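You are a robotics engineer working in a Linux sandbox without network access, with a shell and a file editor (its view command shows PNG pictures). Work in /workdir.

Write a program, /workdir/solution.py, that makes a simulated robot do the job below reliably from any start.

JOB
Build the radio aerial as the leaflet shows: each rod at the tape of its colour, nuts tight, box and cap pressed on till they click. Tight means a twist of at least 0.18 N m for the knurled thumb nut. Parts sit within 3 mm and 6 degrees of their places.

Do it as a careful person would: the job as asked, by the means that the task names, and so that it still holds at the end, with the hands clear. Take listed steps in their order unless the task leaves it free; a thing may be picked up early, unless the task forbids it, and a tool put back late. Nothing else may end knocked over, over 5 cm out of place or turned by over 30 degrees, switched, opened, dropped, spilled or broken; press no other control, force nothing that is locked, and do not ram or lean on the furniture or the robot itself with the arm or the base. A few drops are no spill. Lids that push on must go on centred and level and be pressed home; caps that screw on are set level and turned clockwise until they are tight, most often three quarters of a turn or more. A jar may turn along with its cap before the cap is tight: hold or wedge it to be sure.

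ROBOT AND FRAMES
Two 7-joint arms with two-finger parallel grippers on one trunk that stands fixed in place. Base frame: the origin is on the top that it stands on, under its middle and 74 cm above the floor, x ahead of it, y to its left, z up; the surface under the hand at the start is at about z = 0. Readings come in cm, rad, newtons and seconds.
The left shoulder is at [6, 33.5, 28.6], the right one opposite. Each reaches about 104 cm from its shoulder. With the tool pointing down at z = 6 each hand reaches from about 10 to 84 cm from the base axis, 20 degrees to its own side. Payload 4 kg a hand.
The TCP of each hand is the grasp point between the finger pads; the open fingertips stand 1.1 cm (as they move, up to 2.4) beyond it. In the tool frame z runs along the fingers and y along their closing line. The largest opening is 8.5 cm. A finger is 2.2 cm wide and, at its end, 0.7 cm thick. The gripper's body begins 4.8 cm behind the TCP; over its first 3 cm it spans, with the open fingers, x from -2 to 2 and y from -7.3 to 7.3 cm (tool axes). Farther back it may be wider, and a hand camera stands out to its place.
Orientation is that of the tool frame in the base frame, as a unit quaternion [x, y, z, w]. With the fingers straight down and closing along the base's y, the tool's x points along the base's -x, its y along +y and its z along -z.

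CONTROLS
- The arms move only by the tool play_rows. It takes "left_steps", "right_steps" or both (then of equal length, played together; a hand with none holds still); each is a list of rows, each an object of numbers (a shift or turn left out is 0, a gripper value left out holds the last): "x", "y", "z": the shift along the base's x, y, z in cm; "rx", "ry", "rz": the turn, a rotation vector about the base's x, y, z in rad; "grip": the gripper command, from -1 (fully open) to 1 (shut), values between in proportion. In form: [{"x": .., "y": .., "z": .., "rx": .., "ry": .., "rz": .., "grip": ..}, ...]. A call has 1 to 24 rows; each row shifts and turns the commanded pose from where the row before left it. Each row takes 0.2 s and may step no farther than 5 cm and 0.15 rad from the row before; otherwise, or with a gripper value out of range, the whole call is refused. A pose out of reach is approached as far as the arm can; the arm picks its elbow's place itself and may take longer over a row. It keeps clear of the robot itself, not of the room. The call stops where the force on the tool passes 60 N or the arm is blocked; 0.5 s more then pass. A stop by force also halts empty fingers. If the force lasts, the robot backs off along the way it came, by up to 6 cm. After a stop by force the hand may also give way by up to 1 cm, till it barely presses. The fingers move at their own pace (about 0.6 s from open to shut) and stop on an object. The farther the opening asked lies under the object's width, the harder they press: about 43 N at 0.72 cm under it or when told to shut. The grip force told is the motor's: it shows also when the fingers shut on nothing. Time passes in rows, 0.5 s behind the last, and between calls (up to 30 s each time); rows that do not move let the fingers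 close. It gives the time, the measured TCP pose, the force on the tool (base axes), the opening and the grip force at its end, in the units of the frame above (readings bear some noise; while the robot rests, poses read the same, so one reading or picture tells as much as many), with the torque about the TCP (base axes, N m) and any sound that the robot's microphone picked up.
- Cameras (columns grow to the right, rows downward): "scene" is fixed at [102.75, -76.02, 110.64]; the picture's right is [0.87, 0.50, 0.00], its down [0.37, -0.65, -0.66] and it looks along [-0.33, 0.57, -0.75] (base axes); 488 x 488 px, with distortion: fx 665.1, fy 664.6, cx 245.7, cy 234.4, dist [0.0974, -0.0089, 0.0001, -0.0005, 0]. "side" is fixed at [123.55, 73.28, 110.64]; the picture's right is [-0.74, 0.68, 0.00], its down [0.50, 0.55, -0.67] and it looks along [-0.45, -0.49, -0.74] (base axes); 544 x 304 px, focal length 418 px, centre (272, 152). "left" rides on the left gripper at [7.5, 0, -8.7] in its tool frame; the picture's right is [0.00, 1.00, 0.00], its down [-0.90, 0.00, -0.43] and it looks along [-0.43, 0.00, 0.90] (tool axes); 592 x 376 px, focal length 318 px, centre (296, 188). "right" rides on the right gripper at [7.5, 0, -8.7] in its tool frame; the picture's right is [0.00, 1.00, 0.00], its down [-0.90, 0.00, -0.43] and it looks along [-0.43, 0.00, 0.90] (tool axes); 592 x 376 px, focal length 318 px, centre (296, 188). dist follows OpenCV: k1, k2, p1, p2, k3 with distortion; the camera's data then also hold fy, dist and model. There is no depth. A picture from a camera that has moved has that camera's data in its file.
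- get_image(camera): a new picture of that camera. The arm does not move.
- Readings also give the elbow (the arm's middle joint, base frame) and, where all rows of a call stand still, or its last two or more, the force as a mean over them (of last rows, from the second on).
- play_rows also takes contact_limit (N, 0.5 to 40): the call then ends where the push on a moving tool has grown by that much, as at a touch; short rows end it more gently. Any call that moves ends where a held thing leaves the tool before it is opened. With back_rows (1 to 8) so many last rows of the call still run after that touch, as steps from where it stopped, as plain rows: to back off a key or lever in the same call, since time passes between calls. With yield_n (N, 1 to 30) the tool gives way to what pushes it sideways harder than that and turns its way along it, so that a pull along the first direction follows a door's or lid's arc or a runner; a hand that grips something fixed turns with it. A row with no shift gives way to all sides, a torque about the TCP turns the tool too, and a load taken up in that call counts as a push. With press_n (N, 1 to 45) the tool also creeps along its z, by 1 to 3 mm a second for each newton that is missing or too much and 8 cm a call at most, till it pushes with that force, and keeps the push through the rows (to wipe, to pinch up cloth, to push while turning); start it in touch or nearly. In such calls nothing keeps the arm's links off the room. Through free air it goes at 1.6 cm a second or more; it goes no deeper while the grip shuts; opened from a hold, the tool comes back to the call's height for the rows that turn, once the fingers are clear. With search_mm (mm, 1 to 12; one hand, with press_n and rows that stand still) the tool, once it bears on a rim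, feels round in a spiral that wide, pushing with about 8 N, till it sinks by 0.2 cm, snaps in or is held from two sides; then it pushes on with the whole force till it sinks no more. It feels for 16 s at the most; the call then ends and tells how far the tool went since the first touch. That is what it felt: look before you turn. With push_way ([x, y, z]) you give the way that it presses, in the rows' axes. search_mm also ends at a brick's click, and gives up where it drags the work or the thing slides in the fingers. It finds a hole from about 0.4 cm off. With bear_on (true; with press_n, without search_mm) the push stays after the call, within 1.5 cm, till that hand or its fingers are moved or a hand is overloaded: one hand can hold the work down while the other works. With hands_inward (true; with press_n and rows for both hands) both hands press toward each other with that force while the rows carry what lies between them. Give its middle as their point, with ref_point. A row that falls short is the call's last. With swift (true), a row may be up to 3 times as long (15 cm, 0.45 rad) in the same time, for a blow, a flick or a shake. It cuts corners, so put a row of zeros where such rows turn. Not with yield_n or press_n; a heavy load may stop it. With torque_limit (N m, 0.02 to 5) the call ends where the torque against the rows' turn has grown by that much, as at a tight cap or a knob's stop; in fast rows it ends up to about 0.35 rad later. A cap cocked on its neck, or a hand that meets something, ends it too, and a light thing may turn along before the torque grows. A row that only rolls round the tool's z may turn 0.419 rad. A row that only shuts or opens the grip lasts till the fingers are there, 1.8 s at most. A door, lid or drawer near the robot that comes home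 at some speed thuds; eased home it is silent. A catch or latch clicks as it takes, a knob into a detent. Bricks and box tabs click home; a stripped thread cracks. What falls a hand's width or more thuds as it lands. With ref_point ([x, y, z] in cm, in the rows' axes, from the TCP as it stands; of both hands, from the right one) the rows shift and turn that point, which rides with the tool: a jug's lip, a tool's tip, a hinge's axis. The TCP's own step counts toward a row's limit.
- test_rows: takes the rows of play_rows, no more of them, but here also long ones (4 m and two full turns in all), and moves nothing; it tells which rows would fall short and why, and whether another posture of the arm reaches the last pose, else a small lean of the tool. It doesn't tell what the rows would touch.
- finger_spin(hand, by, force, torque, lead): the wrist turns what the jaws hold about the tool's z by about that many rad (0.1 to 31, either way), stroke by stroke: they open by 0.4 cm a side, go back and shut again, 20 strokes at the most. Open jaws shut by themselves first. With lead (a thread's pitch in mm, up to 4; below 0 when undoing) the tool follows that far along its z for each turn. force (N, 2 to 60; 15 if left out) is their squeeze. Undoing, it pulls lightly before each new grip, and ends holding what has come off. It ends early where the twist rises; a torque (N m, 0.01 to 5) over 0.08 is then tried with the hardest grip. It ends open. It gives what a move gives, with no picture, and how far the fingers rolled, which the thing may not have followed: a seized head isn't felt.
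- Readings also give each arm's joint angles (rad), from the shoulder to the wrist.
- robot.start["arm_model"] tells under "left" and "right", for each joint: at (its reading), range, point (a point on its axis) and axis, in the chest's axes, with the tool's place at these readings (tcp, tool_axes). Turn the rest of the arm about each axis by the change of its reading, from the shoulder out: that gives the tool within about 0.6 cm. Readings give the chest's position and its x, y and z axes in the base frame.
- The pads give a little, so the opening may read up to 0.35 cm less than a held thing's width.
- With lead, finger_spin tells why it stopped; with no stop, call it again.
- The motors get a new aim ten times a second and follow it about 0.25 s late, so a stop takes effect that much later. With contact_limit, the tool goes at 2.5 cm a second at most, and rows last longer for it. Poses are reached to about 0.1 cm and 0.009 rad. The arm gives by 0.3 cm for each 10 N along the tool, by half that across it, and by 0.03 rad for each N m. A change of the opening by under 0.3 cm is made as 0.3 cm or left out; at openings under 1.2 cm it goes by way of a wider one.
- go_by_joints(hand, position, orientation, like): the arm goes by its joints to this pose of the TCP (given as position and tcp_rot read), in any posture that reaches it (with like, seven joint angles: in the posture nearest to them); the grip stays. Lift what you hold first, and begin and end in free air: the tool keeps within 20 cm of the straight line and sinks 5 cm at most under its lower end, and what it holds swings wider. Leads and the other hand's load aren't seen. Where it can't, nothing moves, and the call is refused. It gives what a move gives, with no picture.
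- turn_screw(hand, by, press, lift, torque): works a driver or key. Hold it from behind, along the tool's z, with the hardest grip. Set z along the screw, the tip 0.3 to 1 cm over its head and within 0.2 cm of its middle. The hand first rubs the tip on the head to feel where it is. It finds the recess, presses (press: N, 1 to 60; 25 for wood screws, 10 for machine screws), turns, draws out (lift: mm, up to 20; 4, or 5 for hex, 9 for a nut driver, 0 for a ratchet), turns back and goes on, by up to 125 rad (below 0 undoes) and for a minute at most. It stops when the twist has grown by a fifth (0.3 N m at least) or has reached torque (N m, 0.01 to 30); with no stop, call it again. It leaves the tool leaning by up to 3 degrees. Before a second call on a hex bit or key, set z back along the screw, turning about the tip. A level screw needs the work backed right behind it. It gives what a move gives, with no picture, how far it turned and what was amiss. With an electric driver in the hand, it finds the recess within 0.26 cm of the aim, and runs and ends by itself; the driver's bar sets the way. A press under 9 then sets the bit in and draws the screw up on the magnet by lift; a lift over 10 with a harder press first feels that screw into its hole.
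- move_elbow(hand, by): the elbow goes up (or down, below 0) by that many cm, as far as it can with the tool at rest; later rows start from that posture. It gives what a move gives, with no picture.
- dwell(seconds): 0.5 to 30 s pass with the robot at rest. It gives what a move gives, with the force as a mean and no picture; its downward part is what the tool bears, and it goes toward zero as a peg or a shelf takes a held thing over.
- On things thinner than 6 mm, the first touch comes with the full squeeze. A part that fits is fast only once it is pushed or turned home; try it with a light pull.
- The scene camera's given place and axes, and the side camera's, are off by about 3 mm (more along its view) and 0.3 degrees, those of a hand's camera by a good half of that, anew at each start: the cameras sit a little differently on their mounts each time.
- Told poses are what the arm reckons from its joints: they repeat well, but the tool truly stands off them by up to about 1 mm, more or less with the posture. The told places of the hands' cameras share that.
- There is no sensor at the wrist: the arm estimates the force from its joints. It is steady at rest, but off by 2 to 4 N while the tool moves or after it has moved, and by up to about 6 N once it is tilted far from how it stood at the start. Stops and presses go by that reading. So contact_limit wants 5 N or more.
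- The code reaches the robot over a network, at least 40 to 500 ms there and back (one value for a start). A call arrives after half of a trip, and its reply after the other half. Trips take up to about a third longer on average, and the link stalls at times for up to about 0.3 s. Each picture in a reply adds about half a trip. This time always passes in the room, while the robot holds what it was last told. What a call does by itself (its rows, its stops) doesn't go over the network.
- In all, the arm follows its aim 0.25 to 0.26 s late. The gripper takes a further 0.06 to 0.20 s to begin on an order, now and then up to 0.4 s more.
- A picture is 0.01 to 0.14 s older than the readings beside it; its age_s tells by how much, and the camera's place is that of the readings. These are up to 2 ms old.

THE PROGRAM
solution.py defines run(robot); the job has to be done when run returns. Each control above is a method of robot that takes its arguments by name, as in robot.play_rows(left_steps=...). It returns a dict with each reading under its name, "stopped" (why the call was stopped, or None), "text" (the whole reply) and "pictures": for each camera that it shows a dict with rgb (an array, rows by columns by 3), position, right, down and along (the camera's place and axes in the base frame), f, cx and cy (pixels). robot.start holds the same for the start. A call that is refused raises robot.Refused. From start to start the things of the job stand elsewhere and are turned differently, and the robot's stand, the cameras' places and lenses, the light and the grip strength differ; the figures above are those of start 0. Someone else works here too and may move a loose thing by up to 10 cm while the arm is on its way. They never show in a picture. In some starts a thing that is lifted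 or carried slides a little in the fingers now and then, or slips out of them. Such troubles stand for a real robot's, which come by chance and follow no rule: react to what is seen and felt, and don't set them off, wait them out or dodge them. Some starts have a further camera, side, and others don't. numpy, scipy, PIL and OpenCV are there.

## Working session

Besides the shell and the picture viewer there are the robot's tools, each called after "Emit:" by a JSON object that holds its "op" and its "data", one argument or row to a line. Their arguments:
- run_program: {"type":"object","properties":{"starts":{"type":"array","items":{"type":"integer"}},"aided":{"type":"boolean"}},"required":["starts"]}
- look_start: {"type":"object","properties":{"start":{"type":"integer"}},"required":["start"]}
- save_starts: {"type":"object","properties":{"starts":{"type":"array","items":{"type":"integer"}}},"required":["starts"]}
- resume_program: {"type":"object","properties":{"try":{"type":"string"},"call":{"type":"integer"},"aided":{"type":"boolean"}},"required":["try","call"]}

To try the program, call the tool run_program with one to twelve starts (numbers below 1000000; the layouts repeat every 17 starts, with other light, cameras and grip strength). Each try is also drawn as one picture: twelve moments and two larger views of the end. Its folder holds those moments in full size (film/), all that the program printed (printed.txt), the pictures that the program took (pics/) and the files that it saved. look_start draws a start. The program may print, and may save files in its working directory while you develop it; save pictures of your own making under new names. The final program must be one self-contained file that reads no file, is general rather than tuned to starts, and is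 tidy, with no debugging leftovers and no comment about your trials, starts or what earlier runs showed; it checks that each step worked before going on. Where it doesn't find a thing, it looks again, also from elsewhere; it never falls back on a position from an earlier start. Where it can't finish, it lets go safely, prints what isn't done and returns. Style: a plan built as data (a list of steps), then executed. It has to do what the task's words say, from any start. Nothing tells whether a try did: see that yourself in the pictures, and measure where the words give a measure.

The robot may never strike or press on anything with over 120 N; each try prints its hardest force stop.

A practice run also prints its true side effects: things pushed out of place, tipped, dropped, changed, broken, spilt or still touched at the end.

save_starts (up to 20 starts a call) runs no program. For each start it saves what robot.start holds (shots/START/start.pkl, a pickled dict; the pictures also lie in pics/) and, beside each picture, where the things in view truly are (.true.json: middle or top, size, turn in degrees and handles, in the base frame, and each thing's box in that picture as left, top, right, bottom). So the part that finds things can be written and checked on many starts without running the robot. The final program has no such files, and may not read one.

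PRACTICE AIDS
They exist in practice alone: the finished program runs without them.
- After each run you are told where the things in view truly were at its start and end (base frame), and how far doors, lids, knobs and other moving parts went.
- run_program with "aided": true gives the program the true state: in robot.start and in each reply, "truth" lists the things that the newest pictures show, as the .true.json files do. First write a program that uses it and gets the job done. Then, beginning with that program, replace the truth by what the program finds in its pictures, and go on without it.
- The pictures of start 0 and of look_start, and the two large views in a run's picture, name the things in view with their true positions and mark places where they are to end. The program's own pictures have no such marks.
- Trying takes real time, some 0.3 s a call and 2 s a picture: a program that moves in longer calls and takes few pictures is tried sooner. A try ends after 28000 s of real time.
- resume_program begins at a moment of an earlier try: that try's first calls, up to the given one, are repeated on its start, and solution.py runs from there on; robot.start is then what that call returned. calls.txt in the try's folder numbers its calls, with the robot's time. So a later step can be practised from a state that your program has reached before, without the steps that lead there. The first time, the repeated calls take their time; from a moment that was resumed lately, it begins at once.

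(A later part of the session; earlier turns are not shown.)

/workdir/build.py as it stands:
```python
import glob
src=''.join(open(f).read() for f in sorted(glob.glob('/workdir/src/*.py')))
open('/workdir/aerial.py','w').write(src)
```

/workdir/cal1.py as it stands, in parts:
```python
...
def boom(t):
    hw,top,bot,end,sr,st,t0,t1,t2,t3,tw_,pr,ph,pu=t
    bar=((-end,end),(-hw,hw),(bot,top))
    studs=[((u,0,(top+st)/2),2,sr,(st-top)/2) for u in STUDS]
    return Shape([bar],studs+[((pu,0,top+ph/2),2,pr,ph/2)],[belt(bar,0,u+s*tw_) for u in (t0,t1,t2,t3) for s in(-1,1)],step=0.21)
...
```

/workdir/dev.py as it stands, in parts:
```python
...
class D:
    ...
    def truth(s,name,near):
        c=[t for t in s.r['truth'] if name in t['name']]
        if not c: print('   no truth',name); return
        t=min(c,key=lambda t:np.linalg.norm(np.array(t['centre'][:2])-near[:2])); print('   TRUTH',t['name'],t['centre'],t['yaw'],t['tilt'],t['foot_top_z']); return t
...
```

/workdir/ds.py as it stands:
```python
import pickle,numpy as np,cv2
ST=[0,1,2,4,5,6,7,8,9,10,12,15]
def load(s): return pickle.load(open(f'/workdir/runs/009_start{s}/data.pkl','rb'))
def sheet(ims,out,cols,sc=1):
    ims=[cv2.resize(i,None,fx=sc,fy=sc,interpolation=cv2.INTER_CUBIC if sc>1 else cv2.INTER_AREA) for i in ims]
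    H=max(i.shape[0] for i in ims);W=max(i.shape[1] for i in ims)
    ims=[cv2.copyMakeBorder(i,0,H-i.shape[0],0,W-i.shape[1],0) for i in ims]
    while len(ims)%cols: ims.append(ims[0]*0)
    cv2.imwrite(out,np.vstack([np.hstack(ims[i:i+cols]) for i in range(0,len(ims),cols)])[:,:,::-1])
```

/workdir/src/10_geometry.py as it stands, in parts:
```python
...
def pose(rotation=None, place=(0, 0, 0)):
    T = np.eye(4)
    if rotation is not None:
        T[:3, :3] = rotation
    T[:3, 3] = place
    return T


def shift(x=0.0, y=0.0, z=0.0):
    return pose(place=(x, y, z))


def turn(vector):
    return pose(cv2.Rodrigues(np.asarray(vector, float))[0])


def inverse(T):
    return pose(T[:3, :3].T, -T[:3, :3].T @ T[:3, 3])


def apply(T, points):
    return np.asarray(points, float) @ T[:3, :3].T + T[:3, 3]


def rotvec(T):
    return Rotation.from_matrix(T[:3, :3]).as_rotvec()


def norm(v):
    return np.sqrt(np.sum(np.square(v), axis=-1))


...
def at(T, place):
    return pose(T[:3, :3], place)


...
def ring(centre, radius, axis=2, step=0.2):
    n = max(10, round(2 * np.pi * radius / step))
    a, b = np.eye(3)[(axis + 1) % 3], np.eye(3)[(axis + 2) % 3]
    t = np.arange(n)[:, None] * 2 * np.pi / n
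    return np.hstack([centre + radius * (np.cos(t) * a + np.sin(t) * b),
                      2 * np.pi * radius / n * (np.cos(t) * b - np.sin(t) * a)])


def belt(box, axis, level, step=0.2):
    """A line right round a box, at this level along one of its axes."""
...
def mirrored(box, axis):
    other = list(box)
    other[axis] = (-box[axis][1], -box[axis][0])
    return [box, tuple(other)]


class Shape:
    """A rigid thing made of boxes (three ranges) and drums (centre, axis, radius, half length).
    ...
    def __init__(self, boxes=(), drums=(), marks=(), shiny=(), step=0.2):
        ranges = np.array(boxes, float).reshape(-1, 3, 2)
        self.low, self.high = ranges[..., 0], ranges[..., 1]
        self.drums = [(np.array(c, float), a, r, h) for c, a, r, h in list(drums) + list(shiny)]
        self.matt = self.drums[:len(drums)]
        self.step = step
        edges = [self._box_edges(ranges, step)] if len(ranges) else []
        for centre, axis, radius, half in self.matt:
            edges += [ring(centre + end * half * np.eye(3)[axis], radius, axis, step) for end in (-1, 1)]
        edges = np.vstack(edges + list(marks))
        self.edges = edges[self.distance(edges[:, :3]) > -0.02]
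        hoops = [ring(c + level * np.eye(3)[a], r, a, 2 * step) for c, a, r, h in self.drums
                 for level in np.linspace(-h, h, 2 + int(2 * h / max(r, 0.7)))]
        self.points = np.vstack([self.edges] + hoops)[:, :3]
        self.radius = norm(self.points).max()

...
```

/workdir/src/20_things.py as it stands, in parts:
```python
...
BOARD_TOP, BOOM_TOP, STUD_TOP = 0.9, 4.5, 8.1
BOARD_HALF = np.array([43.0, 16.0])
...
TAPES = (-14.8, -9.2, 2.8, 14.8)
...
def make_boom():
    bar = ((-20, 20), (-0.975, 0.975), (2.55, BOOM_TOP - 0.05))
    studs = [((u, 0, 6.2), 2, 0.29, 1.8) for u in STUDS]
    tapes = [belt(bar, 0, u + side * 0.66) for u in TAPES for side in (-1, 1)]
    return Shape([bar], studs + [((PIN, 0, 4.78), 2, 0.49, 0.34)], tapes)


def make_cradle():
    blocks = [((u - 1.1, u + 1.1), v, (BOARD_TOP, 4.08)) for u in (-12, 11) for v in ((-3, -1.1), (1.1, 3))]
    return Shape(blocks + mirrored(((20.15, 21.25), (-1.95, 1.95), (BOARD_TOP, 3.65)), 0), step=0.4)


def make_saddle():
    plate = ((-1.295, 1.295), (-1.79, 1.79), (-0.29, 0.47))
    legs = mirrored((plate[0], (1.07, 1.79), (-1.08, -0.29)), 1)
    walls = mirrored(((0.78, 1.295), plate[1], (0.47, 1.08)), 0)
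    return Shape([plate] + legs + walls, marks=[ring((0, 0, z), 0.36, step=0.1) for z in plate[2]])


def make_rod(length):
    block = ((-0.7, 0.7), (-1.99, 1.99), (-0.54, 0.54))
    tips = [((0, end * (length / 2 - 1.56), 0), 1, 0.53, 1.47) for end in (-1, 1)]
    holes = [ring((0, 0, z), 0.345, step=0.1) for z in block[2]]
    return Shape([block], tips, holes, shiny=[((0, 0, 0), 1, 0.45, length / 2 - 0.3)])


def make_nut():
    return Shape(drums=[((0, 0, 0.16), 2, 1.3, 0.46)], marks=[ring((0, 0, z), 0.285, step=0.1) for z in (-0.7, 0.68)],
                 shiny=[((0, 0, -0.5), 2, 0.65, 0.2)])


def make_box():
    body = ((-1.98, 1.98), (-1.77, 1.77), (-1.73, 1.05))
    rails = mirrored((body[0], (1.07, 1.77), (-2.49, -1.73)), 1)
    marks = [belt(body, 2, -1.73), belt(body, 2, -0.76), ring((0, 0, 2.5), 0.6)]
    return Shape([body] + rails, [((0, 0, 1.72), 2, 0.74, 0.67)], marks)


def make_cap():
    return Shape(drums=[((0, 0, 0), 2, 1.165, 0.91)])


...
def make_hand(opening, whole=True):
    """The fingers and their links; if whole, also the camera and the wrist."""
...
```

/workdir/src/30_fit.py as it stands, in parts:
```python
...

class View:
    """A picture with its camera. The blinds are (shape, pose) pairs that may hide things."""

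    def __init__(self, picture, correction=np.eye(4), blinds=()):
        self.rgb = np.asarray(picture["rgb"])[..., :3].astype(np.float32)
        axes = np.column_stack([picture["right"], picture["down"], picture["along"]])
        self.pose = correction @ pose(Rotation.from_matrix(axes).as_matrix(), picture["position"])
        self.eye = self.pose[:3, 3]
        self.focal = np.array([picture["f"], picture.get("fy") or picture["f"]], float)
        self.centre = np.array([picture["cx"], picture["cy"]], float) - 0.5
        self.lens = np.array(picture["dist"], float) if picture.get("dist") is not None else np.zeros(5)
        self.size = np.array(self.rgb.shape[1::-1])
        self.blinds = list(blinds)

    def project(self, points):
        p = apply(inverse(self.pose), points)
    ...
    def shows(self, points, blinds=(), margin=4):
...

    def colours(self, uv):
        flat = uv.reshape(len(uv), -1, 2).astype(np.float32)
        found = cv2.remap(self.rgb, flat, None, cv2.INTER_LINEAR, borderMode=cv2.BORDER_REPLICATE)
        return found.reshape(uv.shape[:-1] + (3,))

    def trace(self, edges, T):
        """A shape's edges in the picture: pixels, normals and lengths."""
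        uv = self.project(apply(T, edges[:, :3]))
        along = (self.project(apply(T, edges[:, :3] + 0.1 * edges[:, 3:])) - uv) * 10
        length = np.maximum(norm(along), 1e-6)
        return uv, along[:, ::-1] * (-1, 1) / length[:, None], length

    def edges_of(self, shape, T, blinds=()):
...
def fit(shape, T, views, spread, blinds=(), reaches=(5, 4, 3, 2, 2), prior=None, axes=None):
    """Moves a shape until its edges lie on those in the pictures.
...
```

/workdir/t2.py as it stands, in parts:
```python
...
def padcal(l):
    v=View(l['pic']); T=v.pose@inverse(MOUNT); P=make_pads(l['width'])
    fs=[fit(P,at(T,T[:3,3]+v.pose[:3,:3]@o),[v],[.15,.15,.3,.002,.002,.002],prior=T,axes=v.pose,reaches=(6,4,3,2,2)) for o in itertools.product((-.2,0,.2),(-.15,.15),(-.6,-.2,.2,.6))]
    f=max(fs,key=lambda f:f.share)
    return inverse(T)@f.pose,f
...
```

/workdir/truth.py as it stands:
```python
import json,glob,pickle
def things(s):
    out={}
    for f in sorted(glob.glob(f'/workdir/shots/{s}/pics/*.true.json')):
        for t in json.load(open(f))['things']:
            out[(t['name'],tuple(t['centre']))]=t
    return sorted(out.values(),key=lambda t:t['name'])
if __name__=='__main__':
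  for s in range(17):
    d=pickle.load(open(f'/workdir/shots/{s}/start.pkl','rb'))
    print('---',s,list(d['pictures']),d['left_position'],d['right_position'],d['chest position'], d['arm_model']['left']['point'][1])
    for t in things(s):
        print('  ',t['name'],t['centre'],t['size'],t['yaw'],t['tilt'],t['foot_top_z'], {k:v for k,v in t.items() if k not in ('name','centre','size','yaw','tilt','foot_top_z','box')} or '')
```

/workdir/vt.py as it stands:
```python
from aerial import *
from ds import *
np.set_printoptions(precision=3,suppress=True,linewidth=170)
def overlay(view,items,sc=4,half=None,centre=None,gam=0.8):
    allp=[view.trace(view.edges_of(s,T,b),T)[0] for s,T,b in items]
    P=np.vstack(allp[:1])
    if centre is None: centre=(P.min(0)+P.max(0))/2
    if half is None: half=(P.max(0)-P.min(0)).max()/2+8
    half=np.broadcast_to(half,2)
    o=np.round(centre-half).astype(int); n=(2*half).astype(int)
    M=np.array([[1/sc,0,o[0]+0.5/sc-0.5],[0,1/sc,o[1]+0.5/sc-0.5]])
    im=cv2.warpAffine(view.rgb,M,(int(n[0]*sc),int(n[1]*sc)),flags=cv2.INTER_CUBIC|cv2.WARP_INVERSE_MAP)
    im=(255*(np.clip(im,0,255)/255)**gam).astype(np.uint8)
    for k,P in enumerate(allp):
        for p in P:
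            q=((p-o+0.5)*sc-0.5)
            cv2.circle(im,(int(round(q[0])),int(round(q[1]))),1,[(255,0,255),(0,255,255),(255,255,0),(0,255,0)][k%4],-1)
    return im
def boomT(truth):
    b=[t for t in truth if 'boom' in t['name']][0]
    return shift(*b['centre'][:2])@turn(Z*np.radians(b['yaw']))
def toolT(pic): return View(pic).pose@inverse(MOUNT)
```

View /workdir/view/a.png

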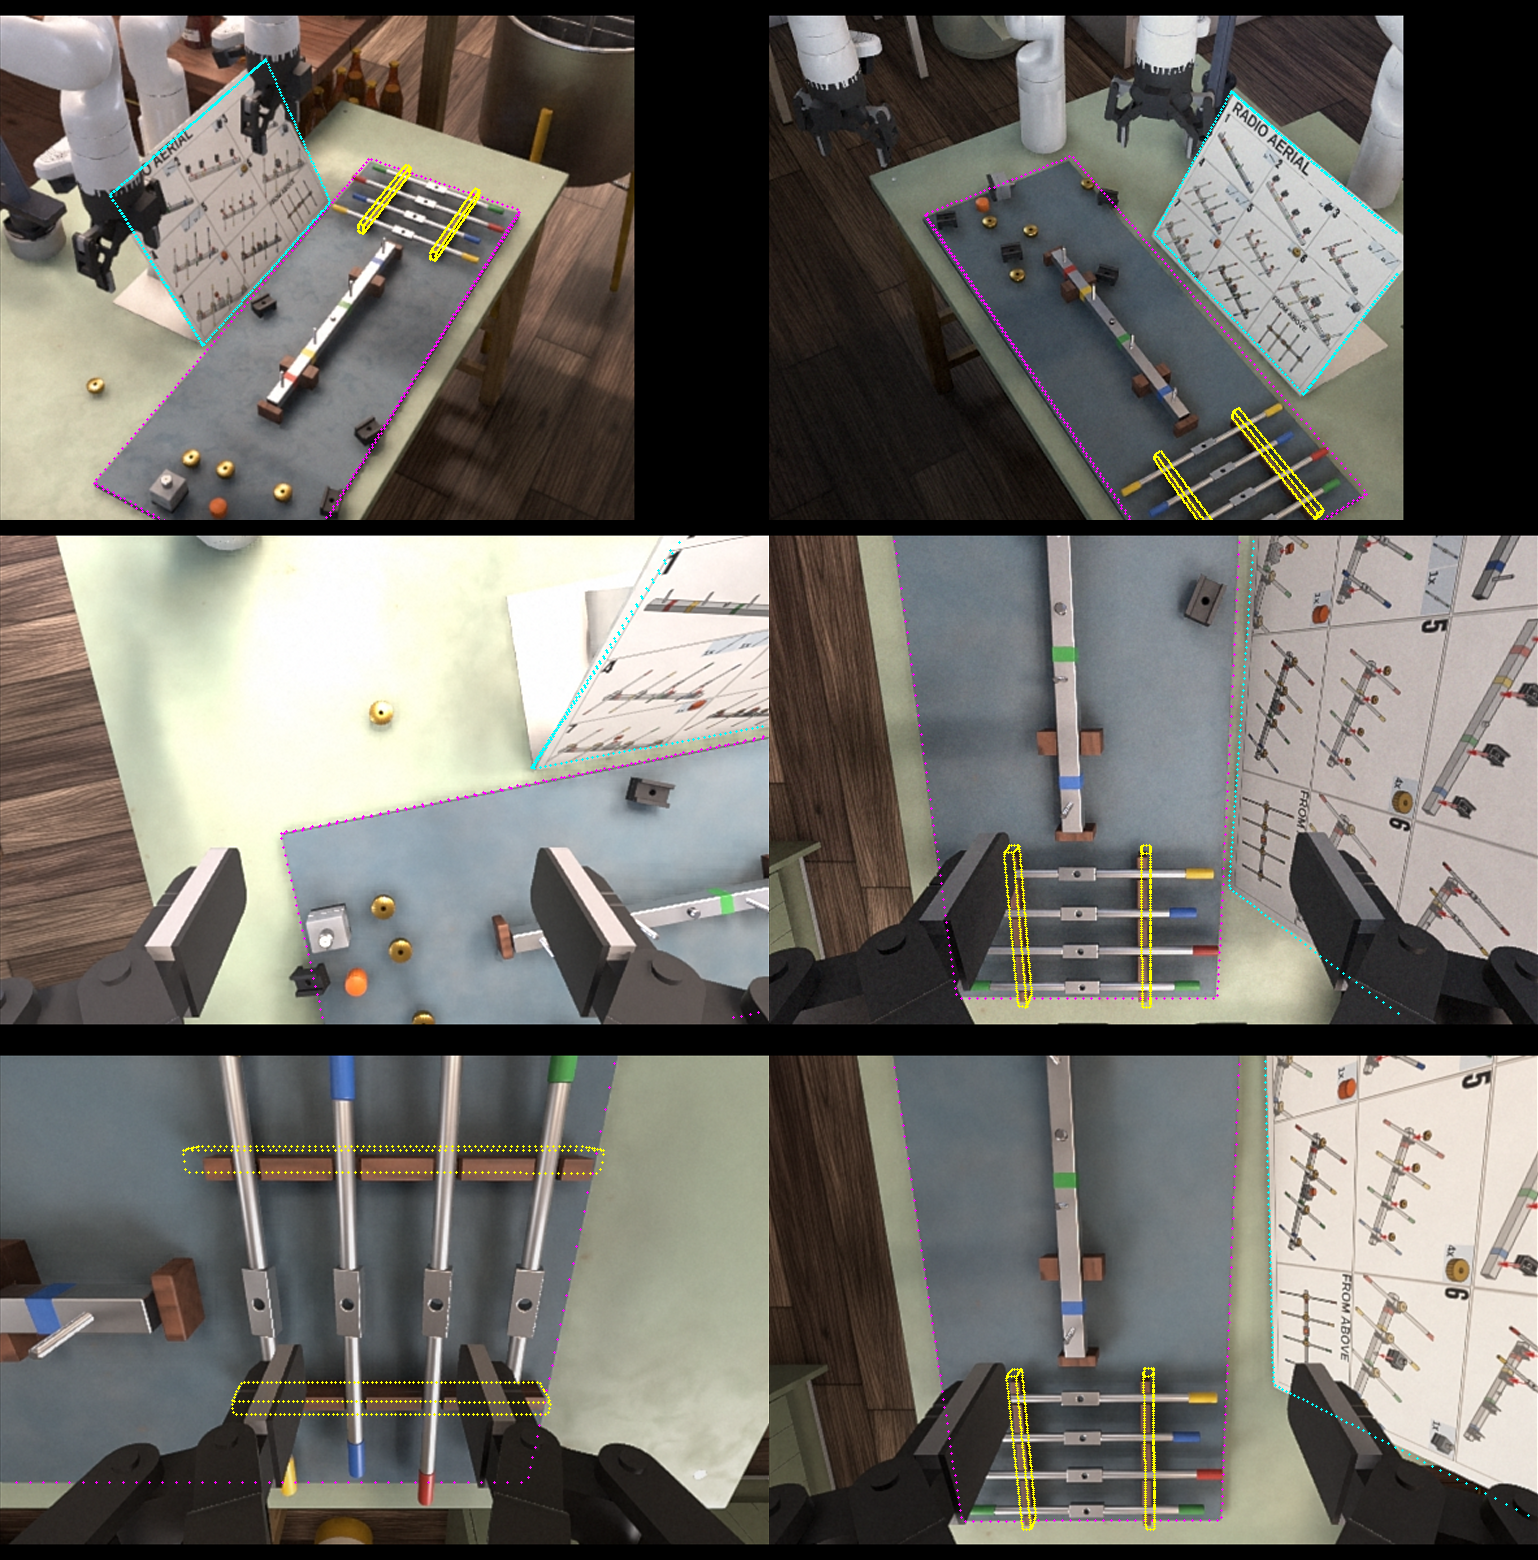

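```bash
cd /workdir; python3 - <<'E'
p='src/10_geometry.py'; s=open(p).read()
s=s.replace('''        hoops = [ring(c + level * np.eye(3)[a], r, a, 2 * step) for c, a, r, h in self.drums
                 for level in np.linspace(-h, h, 2 + int(2 * h / max(r, 0.7)))]
        self.points = np.vstack([self.edges] + hoops)[:, :3]
''','''        hoops = [np.vstack([ring(c + level * np.eye(3)[a], r, a, 2 * step)[:, :3]
                            for level in np.linspace(-h, h, 2 + int(2 * h / max(r, 0.7)))])
                 for c, a, r, h in self.drums]
        self.points = np.vstack([self.edges[:, :3]] + hoops)
        self.pieces = [np.array(list(itertools.product(*np.linspace(low, high, 5).T)))
                       for low, high in zip(self.low, self.high)] + hoops
''')
open(p,'w').write(s)
p='src/30_fit.py'; s=open(p).read()
s=s.replace('''        self.blinds = list(blinds)
''','''        self.blinds = list(blinds)
        self._edge_maps = {}
''')
s=s.replace('''    def colours(self, uv):
        flat = uv.reshape(len(uv), -1, 2).astype(np.float32)
        found = cv2.remap(self.rgb, flat, None, cv2.INTER_LINEAR, borderMode=cv2.BORDER_REPLICATE)
        return found.reshape(uv.shape[:-1] + (3,))

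    def trace(self, edges, T):
        """A shape's edges in the picture: pixels, normals and lengths."""
        uv = self.project(apply(T, edges[:, :3]))
        along = (self.project(apply(T, edges[:, :3] + 0.1 * edges[:, 3:])) - uv) * 10
        length = np.maximum(norm(along), 1e-6)
        return uv, along[:, ::-1] * (-1, 1) / length[:, None], length
''','''    def cover(self, things, grow=0):
        """The pixels that these (shape, pose) pairs take up."""
        mask = np.zeros(self.rgb.shape[:2], np.uint8)
        for shape, T in things:
            for piece in shape.pieces:
                points = apply(T, piece)
                points = points[(points - self.eye) @ self.pose[:3, 2] > 1]
                if len(points) > 2:
                    cv2.fillConvexPoly(mask, cv2.convexHull(np.round(self.project(points) * 4).astype(np.int32)), 1, shift=2)
        return cv2.dilate(mask, disc(grow)) > 0

    def scale(self, point):
        """Pixels to a cm at this point."""
        return self.focal[0] / max((point - self.eye) @ self.pose[:3, 2], 1)

    def colours(self, uv):
        return sample(self.rgb, uv, cv2.BORDER_REPLICATE)

    def trace(self, edges, T, shifts=0):
        """A shape's edges in the picture: pixels, normals and lengths."""
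        uv = self.project(apply(T, edges[:, :3]) + shifts)
        along = (self.project(apply(T, edges[:, :3] + 0.1 * edges[:, 3:]) + shifts) - uv) * 10
        length = np.maximum(norm(along), 1e-6)
        return uv, along[..., ::-1] * (-1, 1) / length[..., None], length

    def edge_maps(self, slack):
        """For each of eight directions, how clearly an edge runs that way within slack pixels."""
        if slack not in self._edge_maps:
            smooth = cv2.GaussianBlur(self.rgb, (0, 0), 0.7 + 0.1 * slack)
            gx, gy = (cv2.Sobel(smooth, -1, *order, scale=0.125) for order in ((1, 0), (0, 1)))
            xx, xy, yy = (np.sum(a * b, -1) for a, b in ((gx, gx), (gx, gy), (gy, gy)))
            slope = np.sqrt(xx + yy) + 1e-6
            clear = (1 - np.exp(-(slope / (smooth.sum(-1) + 90) / 0.022) ** 2)) * (slope / cv2.dilate(slope, disc(1))) ** 4
            way = 0.5 * np.arctan2(2 * xy, xx - yy)
            maps = [cv2.GaussianBlur(cv2.dilate(clear * np.cos(way - k * np.pi / 8) ** 10, disc(slack)), (0, 0), 0.7 * slack)
                    for k in range(8)]
            self._edge_maps[slack] = np.pad(maps, ((0, 0), (1, 1), (1, 1)), constant_values=CHANCE)
        return self._edge_maps[slack]

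    def support(self, edges, T, shifts, slack):
        """For each shift of a shape, by how many cm of its edges the picture does better than chance."""
        uv, normal, length = self.trace(edges, T, shifts[:, None])
        way = np.round(np.arctan2(normal[..., 1], normal[..., 0]) * 8 / np.pi).astype(int) % 8
        pixel = np.clip(np.round(uv) + 1, 0, self.size + 1).astype(int)
        found = self.edge_maps(slack)[way, pixel[..., 1], pixel[..., 0]]
        return np.sum((found - CHANCE) * length, -1) / self.scale(T[:3, 3])
''')
s=s.replace('''class View:
''','''CHANCE = 0.3     # how well an edge that isn't there is borne out by a cluttered picture


def disc(radius):
    return cv2.getStructuringElement(cv2.MORPH_ELLIPSE, (2 * int(radius) + 1,) * 2)


def sample(image, uv, border=cv2.BORDER_CONSTANT):
    flat = uv.reshape(len(uv), -1, 2).astype(np.float32)
    return cv2.remap(image, flat, None, cv2.INTER_LINEAR, borderMode=border).reshape(uv.shape[:-1] + image.shape[2:])


def ramp(value, zero, one):
    return np.clip((value - zero) / (one - zero), 0, 1)


def grid(xs, ys, z=0.0):
    return np.stack(np.broadcast_arrays(*np.meshgrid(xs, ys), z), -1)


class View:
''')
open(p,'w').write(s)
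p='src/20_things.py'; s=open(p).read()
s=s.replace('''def make_saddle():''','''def make_leaflet():
    """In the frame of its printed face, which leans back from the middle of its lower edge."""
    return Shape([((-21, 21), (0, 0.3), (0, 29.7))], step=0.7)


def make_saddle():''')
s+='''LEAFLET_LEAN = turn(-0.468 * X)
BOOM, CRADLE, LEAFLET = make_boom(), make_cradle(), make_leaflet()
BOARD = Shape([((-BOARD_HALF[0], BOARD_HALF[0]), (-BOARD_HALF[1], BOARD_HALF[1]), (-0.1, BOARD_TOP))], step=1)
RACK = Shape(mirrored(((23.3, 41.9), (6.5, 7.5), (BOARD_TOP, 2.9)), 1), step=0.5)
LEAFLET_STAND = Shape([((-21, 21), (0, 19.3), (0, 0.3)), ((-16, 16), (9, 19.3), (0, 17))], step=1)
'''
open(p,'w').write(s)
E
cat > src/40_find.py <<'E'


# ---------------------------------------------------------------- finding the board and the leaflet

TINTS = {"red": (0.9, -0.45, -0.45), "yellow": (0.55, 0.25, -0.8), "green": (-0.45, 0.8, -0.35), "blue": (-0.6, -0.15, 0.8)}


def tint(rgb):
    """A colour without its brightness."""
    return (rgb - rgb.mean(-1, keepdims=True)) / (rgb.mean(-1, keepdims=True) + 20)


def tape_tints(boom, views):
    """The colour of each tape against the bare metal beside it, from the view that shows it best."""
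    found = np.zeros((len(TAPES), 3))
    for view, (i, u) in itertools.product(views, enumerate(TAPES)):
        points = apply(boom, grid([u - 1.3, u, u + 1.3], [-0.4, 0, 0.4], BOOM_TOP))
        if view.shows(points.reshape(-1, 3)).all():
            before, tape, after = tint(view.colours(view.project(points)).mean(0))
            found[i] = max(found[i], tape - (before + after) / 2, key=norm)
    return found


def tape_colours(boom, views):
    """The tapes' colours in their order along the boom, or None if they don't show clearly."""
    found = tape_tints(boom, views)
    likeness = lambda names: [found[i] @ TINTS[name] for i, name in enumerate(names)]
    names = max(itertools.permutations(TINTS), key=lambda names: sum(likeness(names)))
    return names if min(likeness(names)) > 0.12 else None


def find_board(views):
    """The boom's frame, from the board's outline, darker and bluer than the table, and from the boom on it."""
    rim = belt(np.column_stack([BOARD.low[0], BOARD.high[0]]), 2, BOARD_TOP, 3)
    out = np.cross(rim[:, 3:], Z) / norm(rim[:, 3:])[:, None]
    places = grid(np.arange(16, 84, 2), np.arange(-44, 46, 2)).reshape(-1, 1, 3)
    best = (0, None)
    for yaw in np.arange(0, np.pi, np.pi / 45):
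        T, score = turn(yaw * Z), 0
        for view in views:
            inner, outer = (sample(view.rgb, view.project(apply(T, rim[:, :3] + d * out) + places)) for d in (-2, 2))
            score = score + (ramp(outer.sum(-1) / (inner.sum(-1) + 1), 1.1, 1.4)
                             * ramp((tint(inner) - tint(outer)) @ (-0.5, -0.5, 1), 0, 0.08) * inner.any(-1)).sum(-1)
        best = max(best, (score.max(), at(T, places[score.argmax(), 0])), key=lambda b: b[0])
    if best[0] < 0.3 * len(rim):
        return None
    T = fit(BOARD, best[1], views, (3, 3, 0.02, 0.001, 0.001, 0.06), reaches=(14, 10, 7, 5, 4)).pose
    ways = [fit(BOOM, T @ turn(a * Z), views, (0.5, 0.5, 0.02, 0.001, 0.001, 0.01), reaches=(6, 4, 3)).pose for a in (0, np.pi)]
    return max(ways, key=lambda way: norm(tape_tints(way, views)).sum())


def find_leaflet(boom, views):
    """The leaflet's foot: it stands between the board and the robot, its face towards the board."""
    shifts = grid(np.arange(-24, 28, 1.5), np.arange(14, 34, 1.0)).reshape(-1, 3) @ boom[:3, :3].T
    edges = belt(np.column_stack([LEAFLET.low[0], LEAFLET.high[0]]), 1, 0, 1.5)
    guesses = []
    for yaw in np.arange(-0.44, 0.45, 0.04):
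        T = boom @ turn(yaw * Z) @ LEAFLET_LEAN
        score = sum(view.support(edges, T, shifts, 3) for view in views)
        guesses.append((score.max(), at(T, T[:3, 3] + shifts[score.argmax()])))
    guesses.sort(key=lambda guess: -guess[0])
    fits = [fit(LEAFLET, T, views, (2, 2, 0.05, 0.003, 0.003, 0.05), axes=boom, reaches=(6, 5, 4, 3)) for _, T in guesses[:5]]
    return max(fits, key=lambda f: f.length * (f.share - 0.15)).pose @ inverse(LEAFLET_LEAN)
E
python3 build.py; cat > t3.py <<'E'
from vt import *
import time,truth
CAL=pickle.load(open('padcal.pkl','rb'))
for s in range(17):
    d=pickle.load(open(f'shots/{s}/start.pkl','rb')); th=truth.things(s); th=list(th.values()) if isinstance(th,dict) else th
    B=boomT(th); t0=time.time()
    vs=[View(p) for k,p in d['pictures'].items() if k=='scene']
    T=find_board(vs); t1=time.time()-t0
    if T is None: print(s,'none'); continue
    e=inverse(B)@T; lf=[t for t in th if 'leaflet' in t['name']]
    out=''
    if lf:
        t=lf[0]; L=shift(*t['centre'][:2])@turn(Z*np.radians(t['yaw']))@shift(0,-9.65,0)
        t0=time.time(); F=find_leaflet(T,vs); e2=inverse(L)@F; out=f'{e2[:2,3]} {np.degrees(rotvec(e2)[2]):.1f} {time.time()-t0:.1f}s'
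        if s in ST:
            ls=[l for l in load(s)['log'] if l['tag']=='survey']
            F=find_leaflet(T,vs+[View(l['pic']) for l in (ls[1],ls[3])]); e2=inverse(L)@F; out+=f' | {e2[:2,3]} {np.degrees(rotvec(e2)[2]):.1f}'
    print(s,e[:2,3],np.degrees(rotvec(e)[2]).round(2),f'{t1:.1f}s',tape_colours(T,vs),out)
E
python3 t3.py
```

```text
0 [-0.363 -1.936] -3.37 1.7s None [0.564 1.412] -0.2 0.5s | [-0.461  1.282] 6.9
1 [ 0.369 -0.897] 0.12 1.5s ('red', 'yellow', 'green', 'blue') [-0.06   0.266] 0.2 0.5s | [-0.151  0.067] 0.1
2 [-0.599 -0.219] -0.13 1.5s ('red', 'yellow', 'green', 'blue') [-0.417  1.519] 0.2 0.5s | [-0.956 -0.102] 0.9
3 [-0.001 -0.091] -0.09 1.4s ('red', 'yellow', 'green', 'blue') 
4 [-0.172  0.32 ] 0.2 1.4s None [1.177 1.91 ] 0.2 0.4s | [0.567 0.713] 0.4
5 [ 0.742 -0.075] -0.18 1.4s ('red', 'yellow', 'green', 'blue') 
6 [0.149 0.331] -0.41 1.5s None 
7 [0.444 0.247] -0.09 1.6s ('red', 'yellow', 'green', 'blue') [0.275 1.86 ] 0.8 0.5s | [0.184 0.519] 1.6
8 [ 0.276 -0.095] -0.55 1.5s ('red', 'yellow', 'green', 'blue') [0.315 0.313] -0.4 0.4s | [ 0.126 -0.228] -0.1
9 [0.179 0.067] -0.09 1.4s ('red', 'yellow', 'green', 'blue') [0.951 1.829] -0.0 0.4s | [0.421 0.212] 0.2
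10 [-0.338  0.052] -0.06 1.5s ('red', 'yellow', 'green', 'blue') [-0.229  0.507] 0.3 0.4s | [0.047 0.407] 0.5
11 [0.318 0.771] 0.33 1.4s ('red', 'yellow', 'green', 'blue') [0.538 2.65 ] 0.4 0.4s
12 [0.374 0.459] 0.02 1.5s ('red', 'yellow', 'green', 'blue') [0.372 0.912] -0.6 0.4s | [0.491 0.821] -0.0
13 [-0.192  0.672] -0.02 1.5s ('red', 'yellow', 'green', 'blue') [0.298 2.799] 0.4 0.4s
14 [-0.892 -0.493] 0.03 1.5s ('red', 'yellow', 'green', 'blue') [-1.035  1.536] -1.1 0.5s
15 [-0.005  0.081] -0.06 1.5s ('red', 'yellow', 'green', 'blue') [0.073 0.644] -0.2 0.4s | [-0.212 -0.114] -0.2
16 [-0.583 -0.166] -0.07 1.5s None [-0.272  1.162] 0.1 0.4s
```

```bash
cd /workdir; python3 - <<'E'
p='src/40_find.py'; s=open(p).read()
a=s.index('def find_board'); b=s.index('def find_leaflet')
s=s[:a]+'''def find_board(views):
    """The boom's frame, from the board's outline, darker and bluer than the table, and from the boom on it."""
    rim = belt(np.column_stack([BOARD.low[0], BOARD.high[0]]), 2, BOARD_TOP, 4)
    out = np.cross(rim[:, 3:], Z) / norm(rim[:, 3:])[:, None]
    found = shift(50, 0)
    for step, steps, yaws in ((2, 20, np.arange(0, np.pi, 0.07)), (0.7, 4, np.arange(-4, 5) * 0.02), (0.25, 4, np.arange(-3, 4) * 0.007)):
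        span = np.arange(-steps, steps + 1) * step
        shifts, guesses = grid(span, span).reshape(-1, 1, 3), []
        for yaw in yaws:
            T, score = found @ turn(yaw * Z), 0
            for view in views:
                inner, outer = (sample(view.rgb, view.project(apply(T, rim[:, :3] + side * (step + 0.3) * out) + shifts))
                                for side in (-1, 1))
                score = score + (ramp(outer.sum(-1) / (inner.sum(-1) + 1), 1.1, 1.5) * inner.any(-1)
                                 * ramp((tint(inner) - tint(outer)) @ (-0.5, -0.5, 1), 0, 0.1)).sum(-1)
            guesses.append((score.max(), at(T, T[:3, 3] + shifts[score.argmax(), 0])))
        score, found = max(guesses, key=lambda guess: guess[0])
    if score < 0.25 * len(rim):
        return None
    ways = [fit(BOOM, found @ turn(a * Z), views, (0.5, 0.5, 0.02, 0.001, 0.001, 0.01), reaches=(5, 4, 3)).pose for a in (0, np.pi)]
    return max(ways, key=lambda way: norm(tape_tints(way, views)).sum())


'''+s[b:]
open(p,'w').write(s)
p='src/20_things.py'; s=open(p).read()
s+='''

@dataclass(eq=False)
class Kind:
    name: str
    shape: Shape
    size: tuple             # overall, along its own axes
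    colour: str
    round: bool = False

    def twins(self, count=12):
        """The turns that leave it looking the same."""
        if self.round:
            return [turn(a * Z) for a in np.arange(count) * 2 * np.pi / count]
        twins = [np.eye(4), turn(np.pi * Z)]
        return twins + [T @ turn(np.pi * Y) for T in twins] if self.name == "rod" else twins


@dataclass(eq=False)
class Part:
    kind: Kind
    pose: np.ndarray
    seen_from: float = np.inf       # the distance of the nearest look at it
    failures: int = 0

    @property
    def place(self):
        return self.pose[:3, 3]

    @property
    def solid(self):
        return self.kind.shape, self.pose


SADDLE = Kind("saddle", make_saddle(), (2.6, 3.6, 2.2), "dark")
NUT = Kind("nut", make_nut(), (2.7, 2.7, 1.4), "gold", round=True)
BOX = Kind("box", make_box(), (4.0, 3.6, 5.0), "grey")
CAP = Kind("cap", make_cap(), (2.4, 2.4, 1.9), "orange", round=True)
RODS = {colour: Kind("rod", make_rod(length), (1.4, length, 1.1), colour)
        for colour, length in (("red", 31.4), ("yellow", 29.4), ("green", 27.4), ("blue", 26.0))}
'''
open(p,'w').write(s)
E
cat > src/45_parts.py <<'E'


# ---------------------------------------------------------------- finding the parts

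def ground(boom, points):
    """The height of what lies under these points: the board or the table."""
    return np.where((np.abs(apply(inverse(boom), points)[..., :2]) < BOARD_HALF).all(-1), BOARD_TOP, 0.0)


def set_down(kind, T, boom):
    """The pose raised or lowered till the part touches the ground."""
    points = apply(T, kind.shape.points)
    return shift(z=np.max(ground(boom, points) - points[:, 2])) @ T


def blur(image, sigma):
    small = max(1, int(sigma / 3))
    size = image.shape[1::-1]
    image = cv2.resize(image.astype(np.float32), None, fx=1 / small, fy=1 / small, interpolation=cv2.INTER_AREA)
    return cv2.resize(cv2.GaussianBlur(image, (0, 0), sigma / small), size, interpolation=cv2.INTER_LINEAR)


def colour_maps(view, boom, known):
    """For each colour of part, how much each pixel stands out in that way from the board or the table.

    Also gives the pixels that show the work top and none of the known things.
    """
    rows, columns = view.rgb.shape[:2]
    rays = grid((np.arange(columns) - view.centre[0]) / view.focal[0], (np.arange(rows) - view.centre[1]) / view.focal[1], 1)
    rays = (rays @ (inverse(boom) @ view.pose)[:3, :3].T).astype(np.float32)
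    eye = apply(inverse(boom), view.eye)
    reach = (BOARD_TOP - eye[2]) / np.minimum(rays[..., 2], -1e-3)
    x, y = eye[0] + reach * rays[..., 0], eye[1] + reach * rays[..., 1]
    outside = np.maximum(np.abs(x) - BOARD_HALF[0], np.abs(y) - BOARD_HALF[1])
    clear = ~view.cover(known + view.blinds, 4) & (y > -BOARD_HALF[1] - 4.2) & (reach < 80) & (outside < 35)
    scale = view.focal[0] / (eye[2] + 2)
    light = np.log(cv2.GaussianBlur(view.rgb, (0, 0), 0.8) + 12)
    maps = {}
    for side, zone in (("board", outside < -0.4), ("table", outside > 0.8)):
        zone = zone & clear
        if side == "table":
            zone &= tint(view.rgb) @ (-0.5, 1, -0.5) > 0
        if zone.sum() < 300:
            continue
        back = np.median(light[zone][::7], axis=0)
        for sigma, tolerance in ((6, 0.6), (3, 0.3), (1.5, 0.2)):
            weight = (zone * np.exp(-np.square(norm(light - back) / (1.7 * tolerance)))).astype(np.float32)
            back = (blur(light * weight[..., None], sigma * scale) + 0.01 * back) / (blur(weight, sigma * scale)[..., None] + 0.01)
        change = light - back
        brighter, warmer = change.mean(-1), change[..., 0] - change[..., 2]
        hue = (change[..., 1] - change[..., 2] + (0.12 if side == "table" else -0.1)) / np.maximum(warmer, 0.1)
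        warm = ramp(light[..., 0] - light[..., 2], 0.35, 0.6) * ramp(warmer, 0.15, 0.45)
        hue = (light[..., 1] - light[..., 2]) / np.maximum(light[..., 0] - light[..., 2], 0.1)
        stands_out = {"dark": (ramp(brighter, -0.15, -0.35) if side == "board" else ramp(brighter, -0.5, -0.8)) * (1 - warm),
                      "gold": warm * ramp(hue, 0.55, 0.7), "orange": warm * ramp(hue, 0.7, 0.55),
                      "grey": (ramp(brighter + warmer, 0.1, 0.35) if side == "board"
                               else ramp(change @ (0.5, -1, 0.5), 0.02, 0.07) * ramp(brighter, -0.9, -0.6)) * (1 - warm)}
        mine = outside < 0.8 if side == "board" else outside > -0.4
        for colour, value in stands_out.items():
            maps[colour] = np.where(mine, np.fmin(maps.get(colour, np.nan), value), maps.get(colour, np.nan))
    return {colour: (np.nan_to_num(value) * clear).astype(np.float32) for colour, value in maps.items()}, clear
E
python3 build.py; sed -i "s/if k=='scene'\]/]/" t3.py; python3 t3.py | cut -c1-150 | sed "s/('red', 'yellow', 'green', 'blue')/ok/"
cat >> vt.py <<'E'
import truth as truthmod
CAL=pickle.load(open('/workdir/padcal.pkl','rb'))
def hview(s,l):
    T=toolT(l['pic']); return View(l['pic'],T@inverse(CAL[s,l['hand']])@inverse(T),[(make_hand(l['width'],False),T)])
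def leafT(s):
    th=truthmod.things(s); th=list(th.values()) if isinstance(th,dict) else th
    lf=[t for t in th if 'leaflet' in t['name']]
    if not lf:
        lf=[t for l in load(s)['log'] for t in l['truth'] if 'leaflet' in t['name']]
    t=lf[0]; return shift(*t['centre'][:2])@turn(Z*np.radians(t['yaw']))@shift(0,-9.65,0)
def known(s,B):
    L=leafT(s)
    return [(BOOM,B),(CRADLE,B),(RACK,B),(LEAFLET,L@LEAFLET_LEAN),(LEAFLET_STAND,L)]+[(RODS[c].shape,B@shift(u,0,2.6)) for c,u in(('yellow',25.4),('blue',30.2),('red',35),('green',39.8))]
E
python3 - <<'E'
from vt import *
import time
ims=[]
for s,i in((0,5),(0,6),(12,5),(9,5),(4,5),(7,5),(6,7),(10,7),(1,6)):
    d=load(s); B=boomT(d['start']['truth']); v=hview(s,d['log'][i]); t0=time.time(); m,cl=colour_maps(v,B,known(s,B)); t=time.time()-t0
    im=v.rgb*0.35*(0.4+0.6*cl[...,None])+m['dark'][...,None]*[0,60,200]+m['gold'][...,None]*[180,180,0]+m['orange'][...,None]*[200,0,0]+m['grey'][...,None]*[0,170,60]
    ims.append(np.clip(im,0,255).astype(np.uint8))
print(t); sheet(ims,'view/a.png',3,0.85)
E
```

```text
0 [ 0.059 -0.218] -0.12 5.3s ok [0.384 0.307] -0.9 1.6s | [0.179 0.438] 1.2
1 [ 0.174 -0.106] -0.05 4.5s ok [-0.143  0.036] 0.3 1.5s | [-0.193  0.049] 0.1
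2 [-0.051 -0.187] 0.47 4.5s ok [-0.288  1.56 ] 0.1 1.5s | [-0.698 -0.065] 0.8
3 [-0.031 -0.168] -0.26 4.4s ok 
4 [-0.694  0.223] 0.09 4.3s None [0.159 0.515] 0.6 1.4s | [0.158 0.177] 0.1
5 [-0.211  0.11 ] -0.1 4.2s ok 
6 [-0.015 -0.126] 0.07 4.3s ok 
7 [0.247 0.06 ] -0.04 4.3s ok [0.771 1.095] 2.8 1.5s | [0.025 0.111] 0.5
8 [ 1.047 -0.091] -0.12 4.4s None [0.498 0.409] 0.0 1.4s | [0.442 0.422] 0.1
9 [-0.068 -0.013] 0.45 4.3s ok [-12.352  -6.365] 8.6 1.4s | [-0.019  0.444] 1.6
10 [-1.161 -0.018] -0.14 4.9s ('green', 'blue', 'red', 'yellow') [0.302 0.191] 0.6 1.5s | [0.292 0.295] 0.9
11 [-0.146  0.16 ] 0.02 4.6s ok [-0.233  1.312] 0.7 1.5s
12 [0.58  0.197] -0.24 4.7s ok [0.622 0.665] 0.1 1.5s | [0.668 0.426] 1.0
13 [-0.176 -0.105] -0.36 4.7s ok [-2.829 -4.612] -6.2 1.5s
14 [-0.186  0.038] -0.52 5.0s ok [-0.553 -0.005] -0.8 1.5s
15 [0.047 0.065] -0.08 4.9s ok [-0.015 -0.008] 0.2 1.6s | [-0.092 -0.121] -0.2
16 [ 0.05  -0.224] -0.18 4.8s ok [-0.096  1.148] 0.0 1.5s
0.08633875846862793
```

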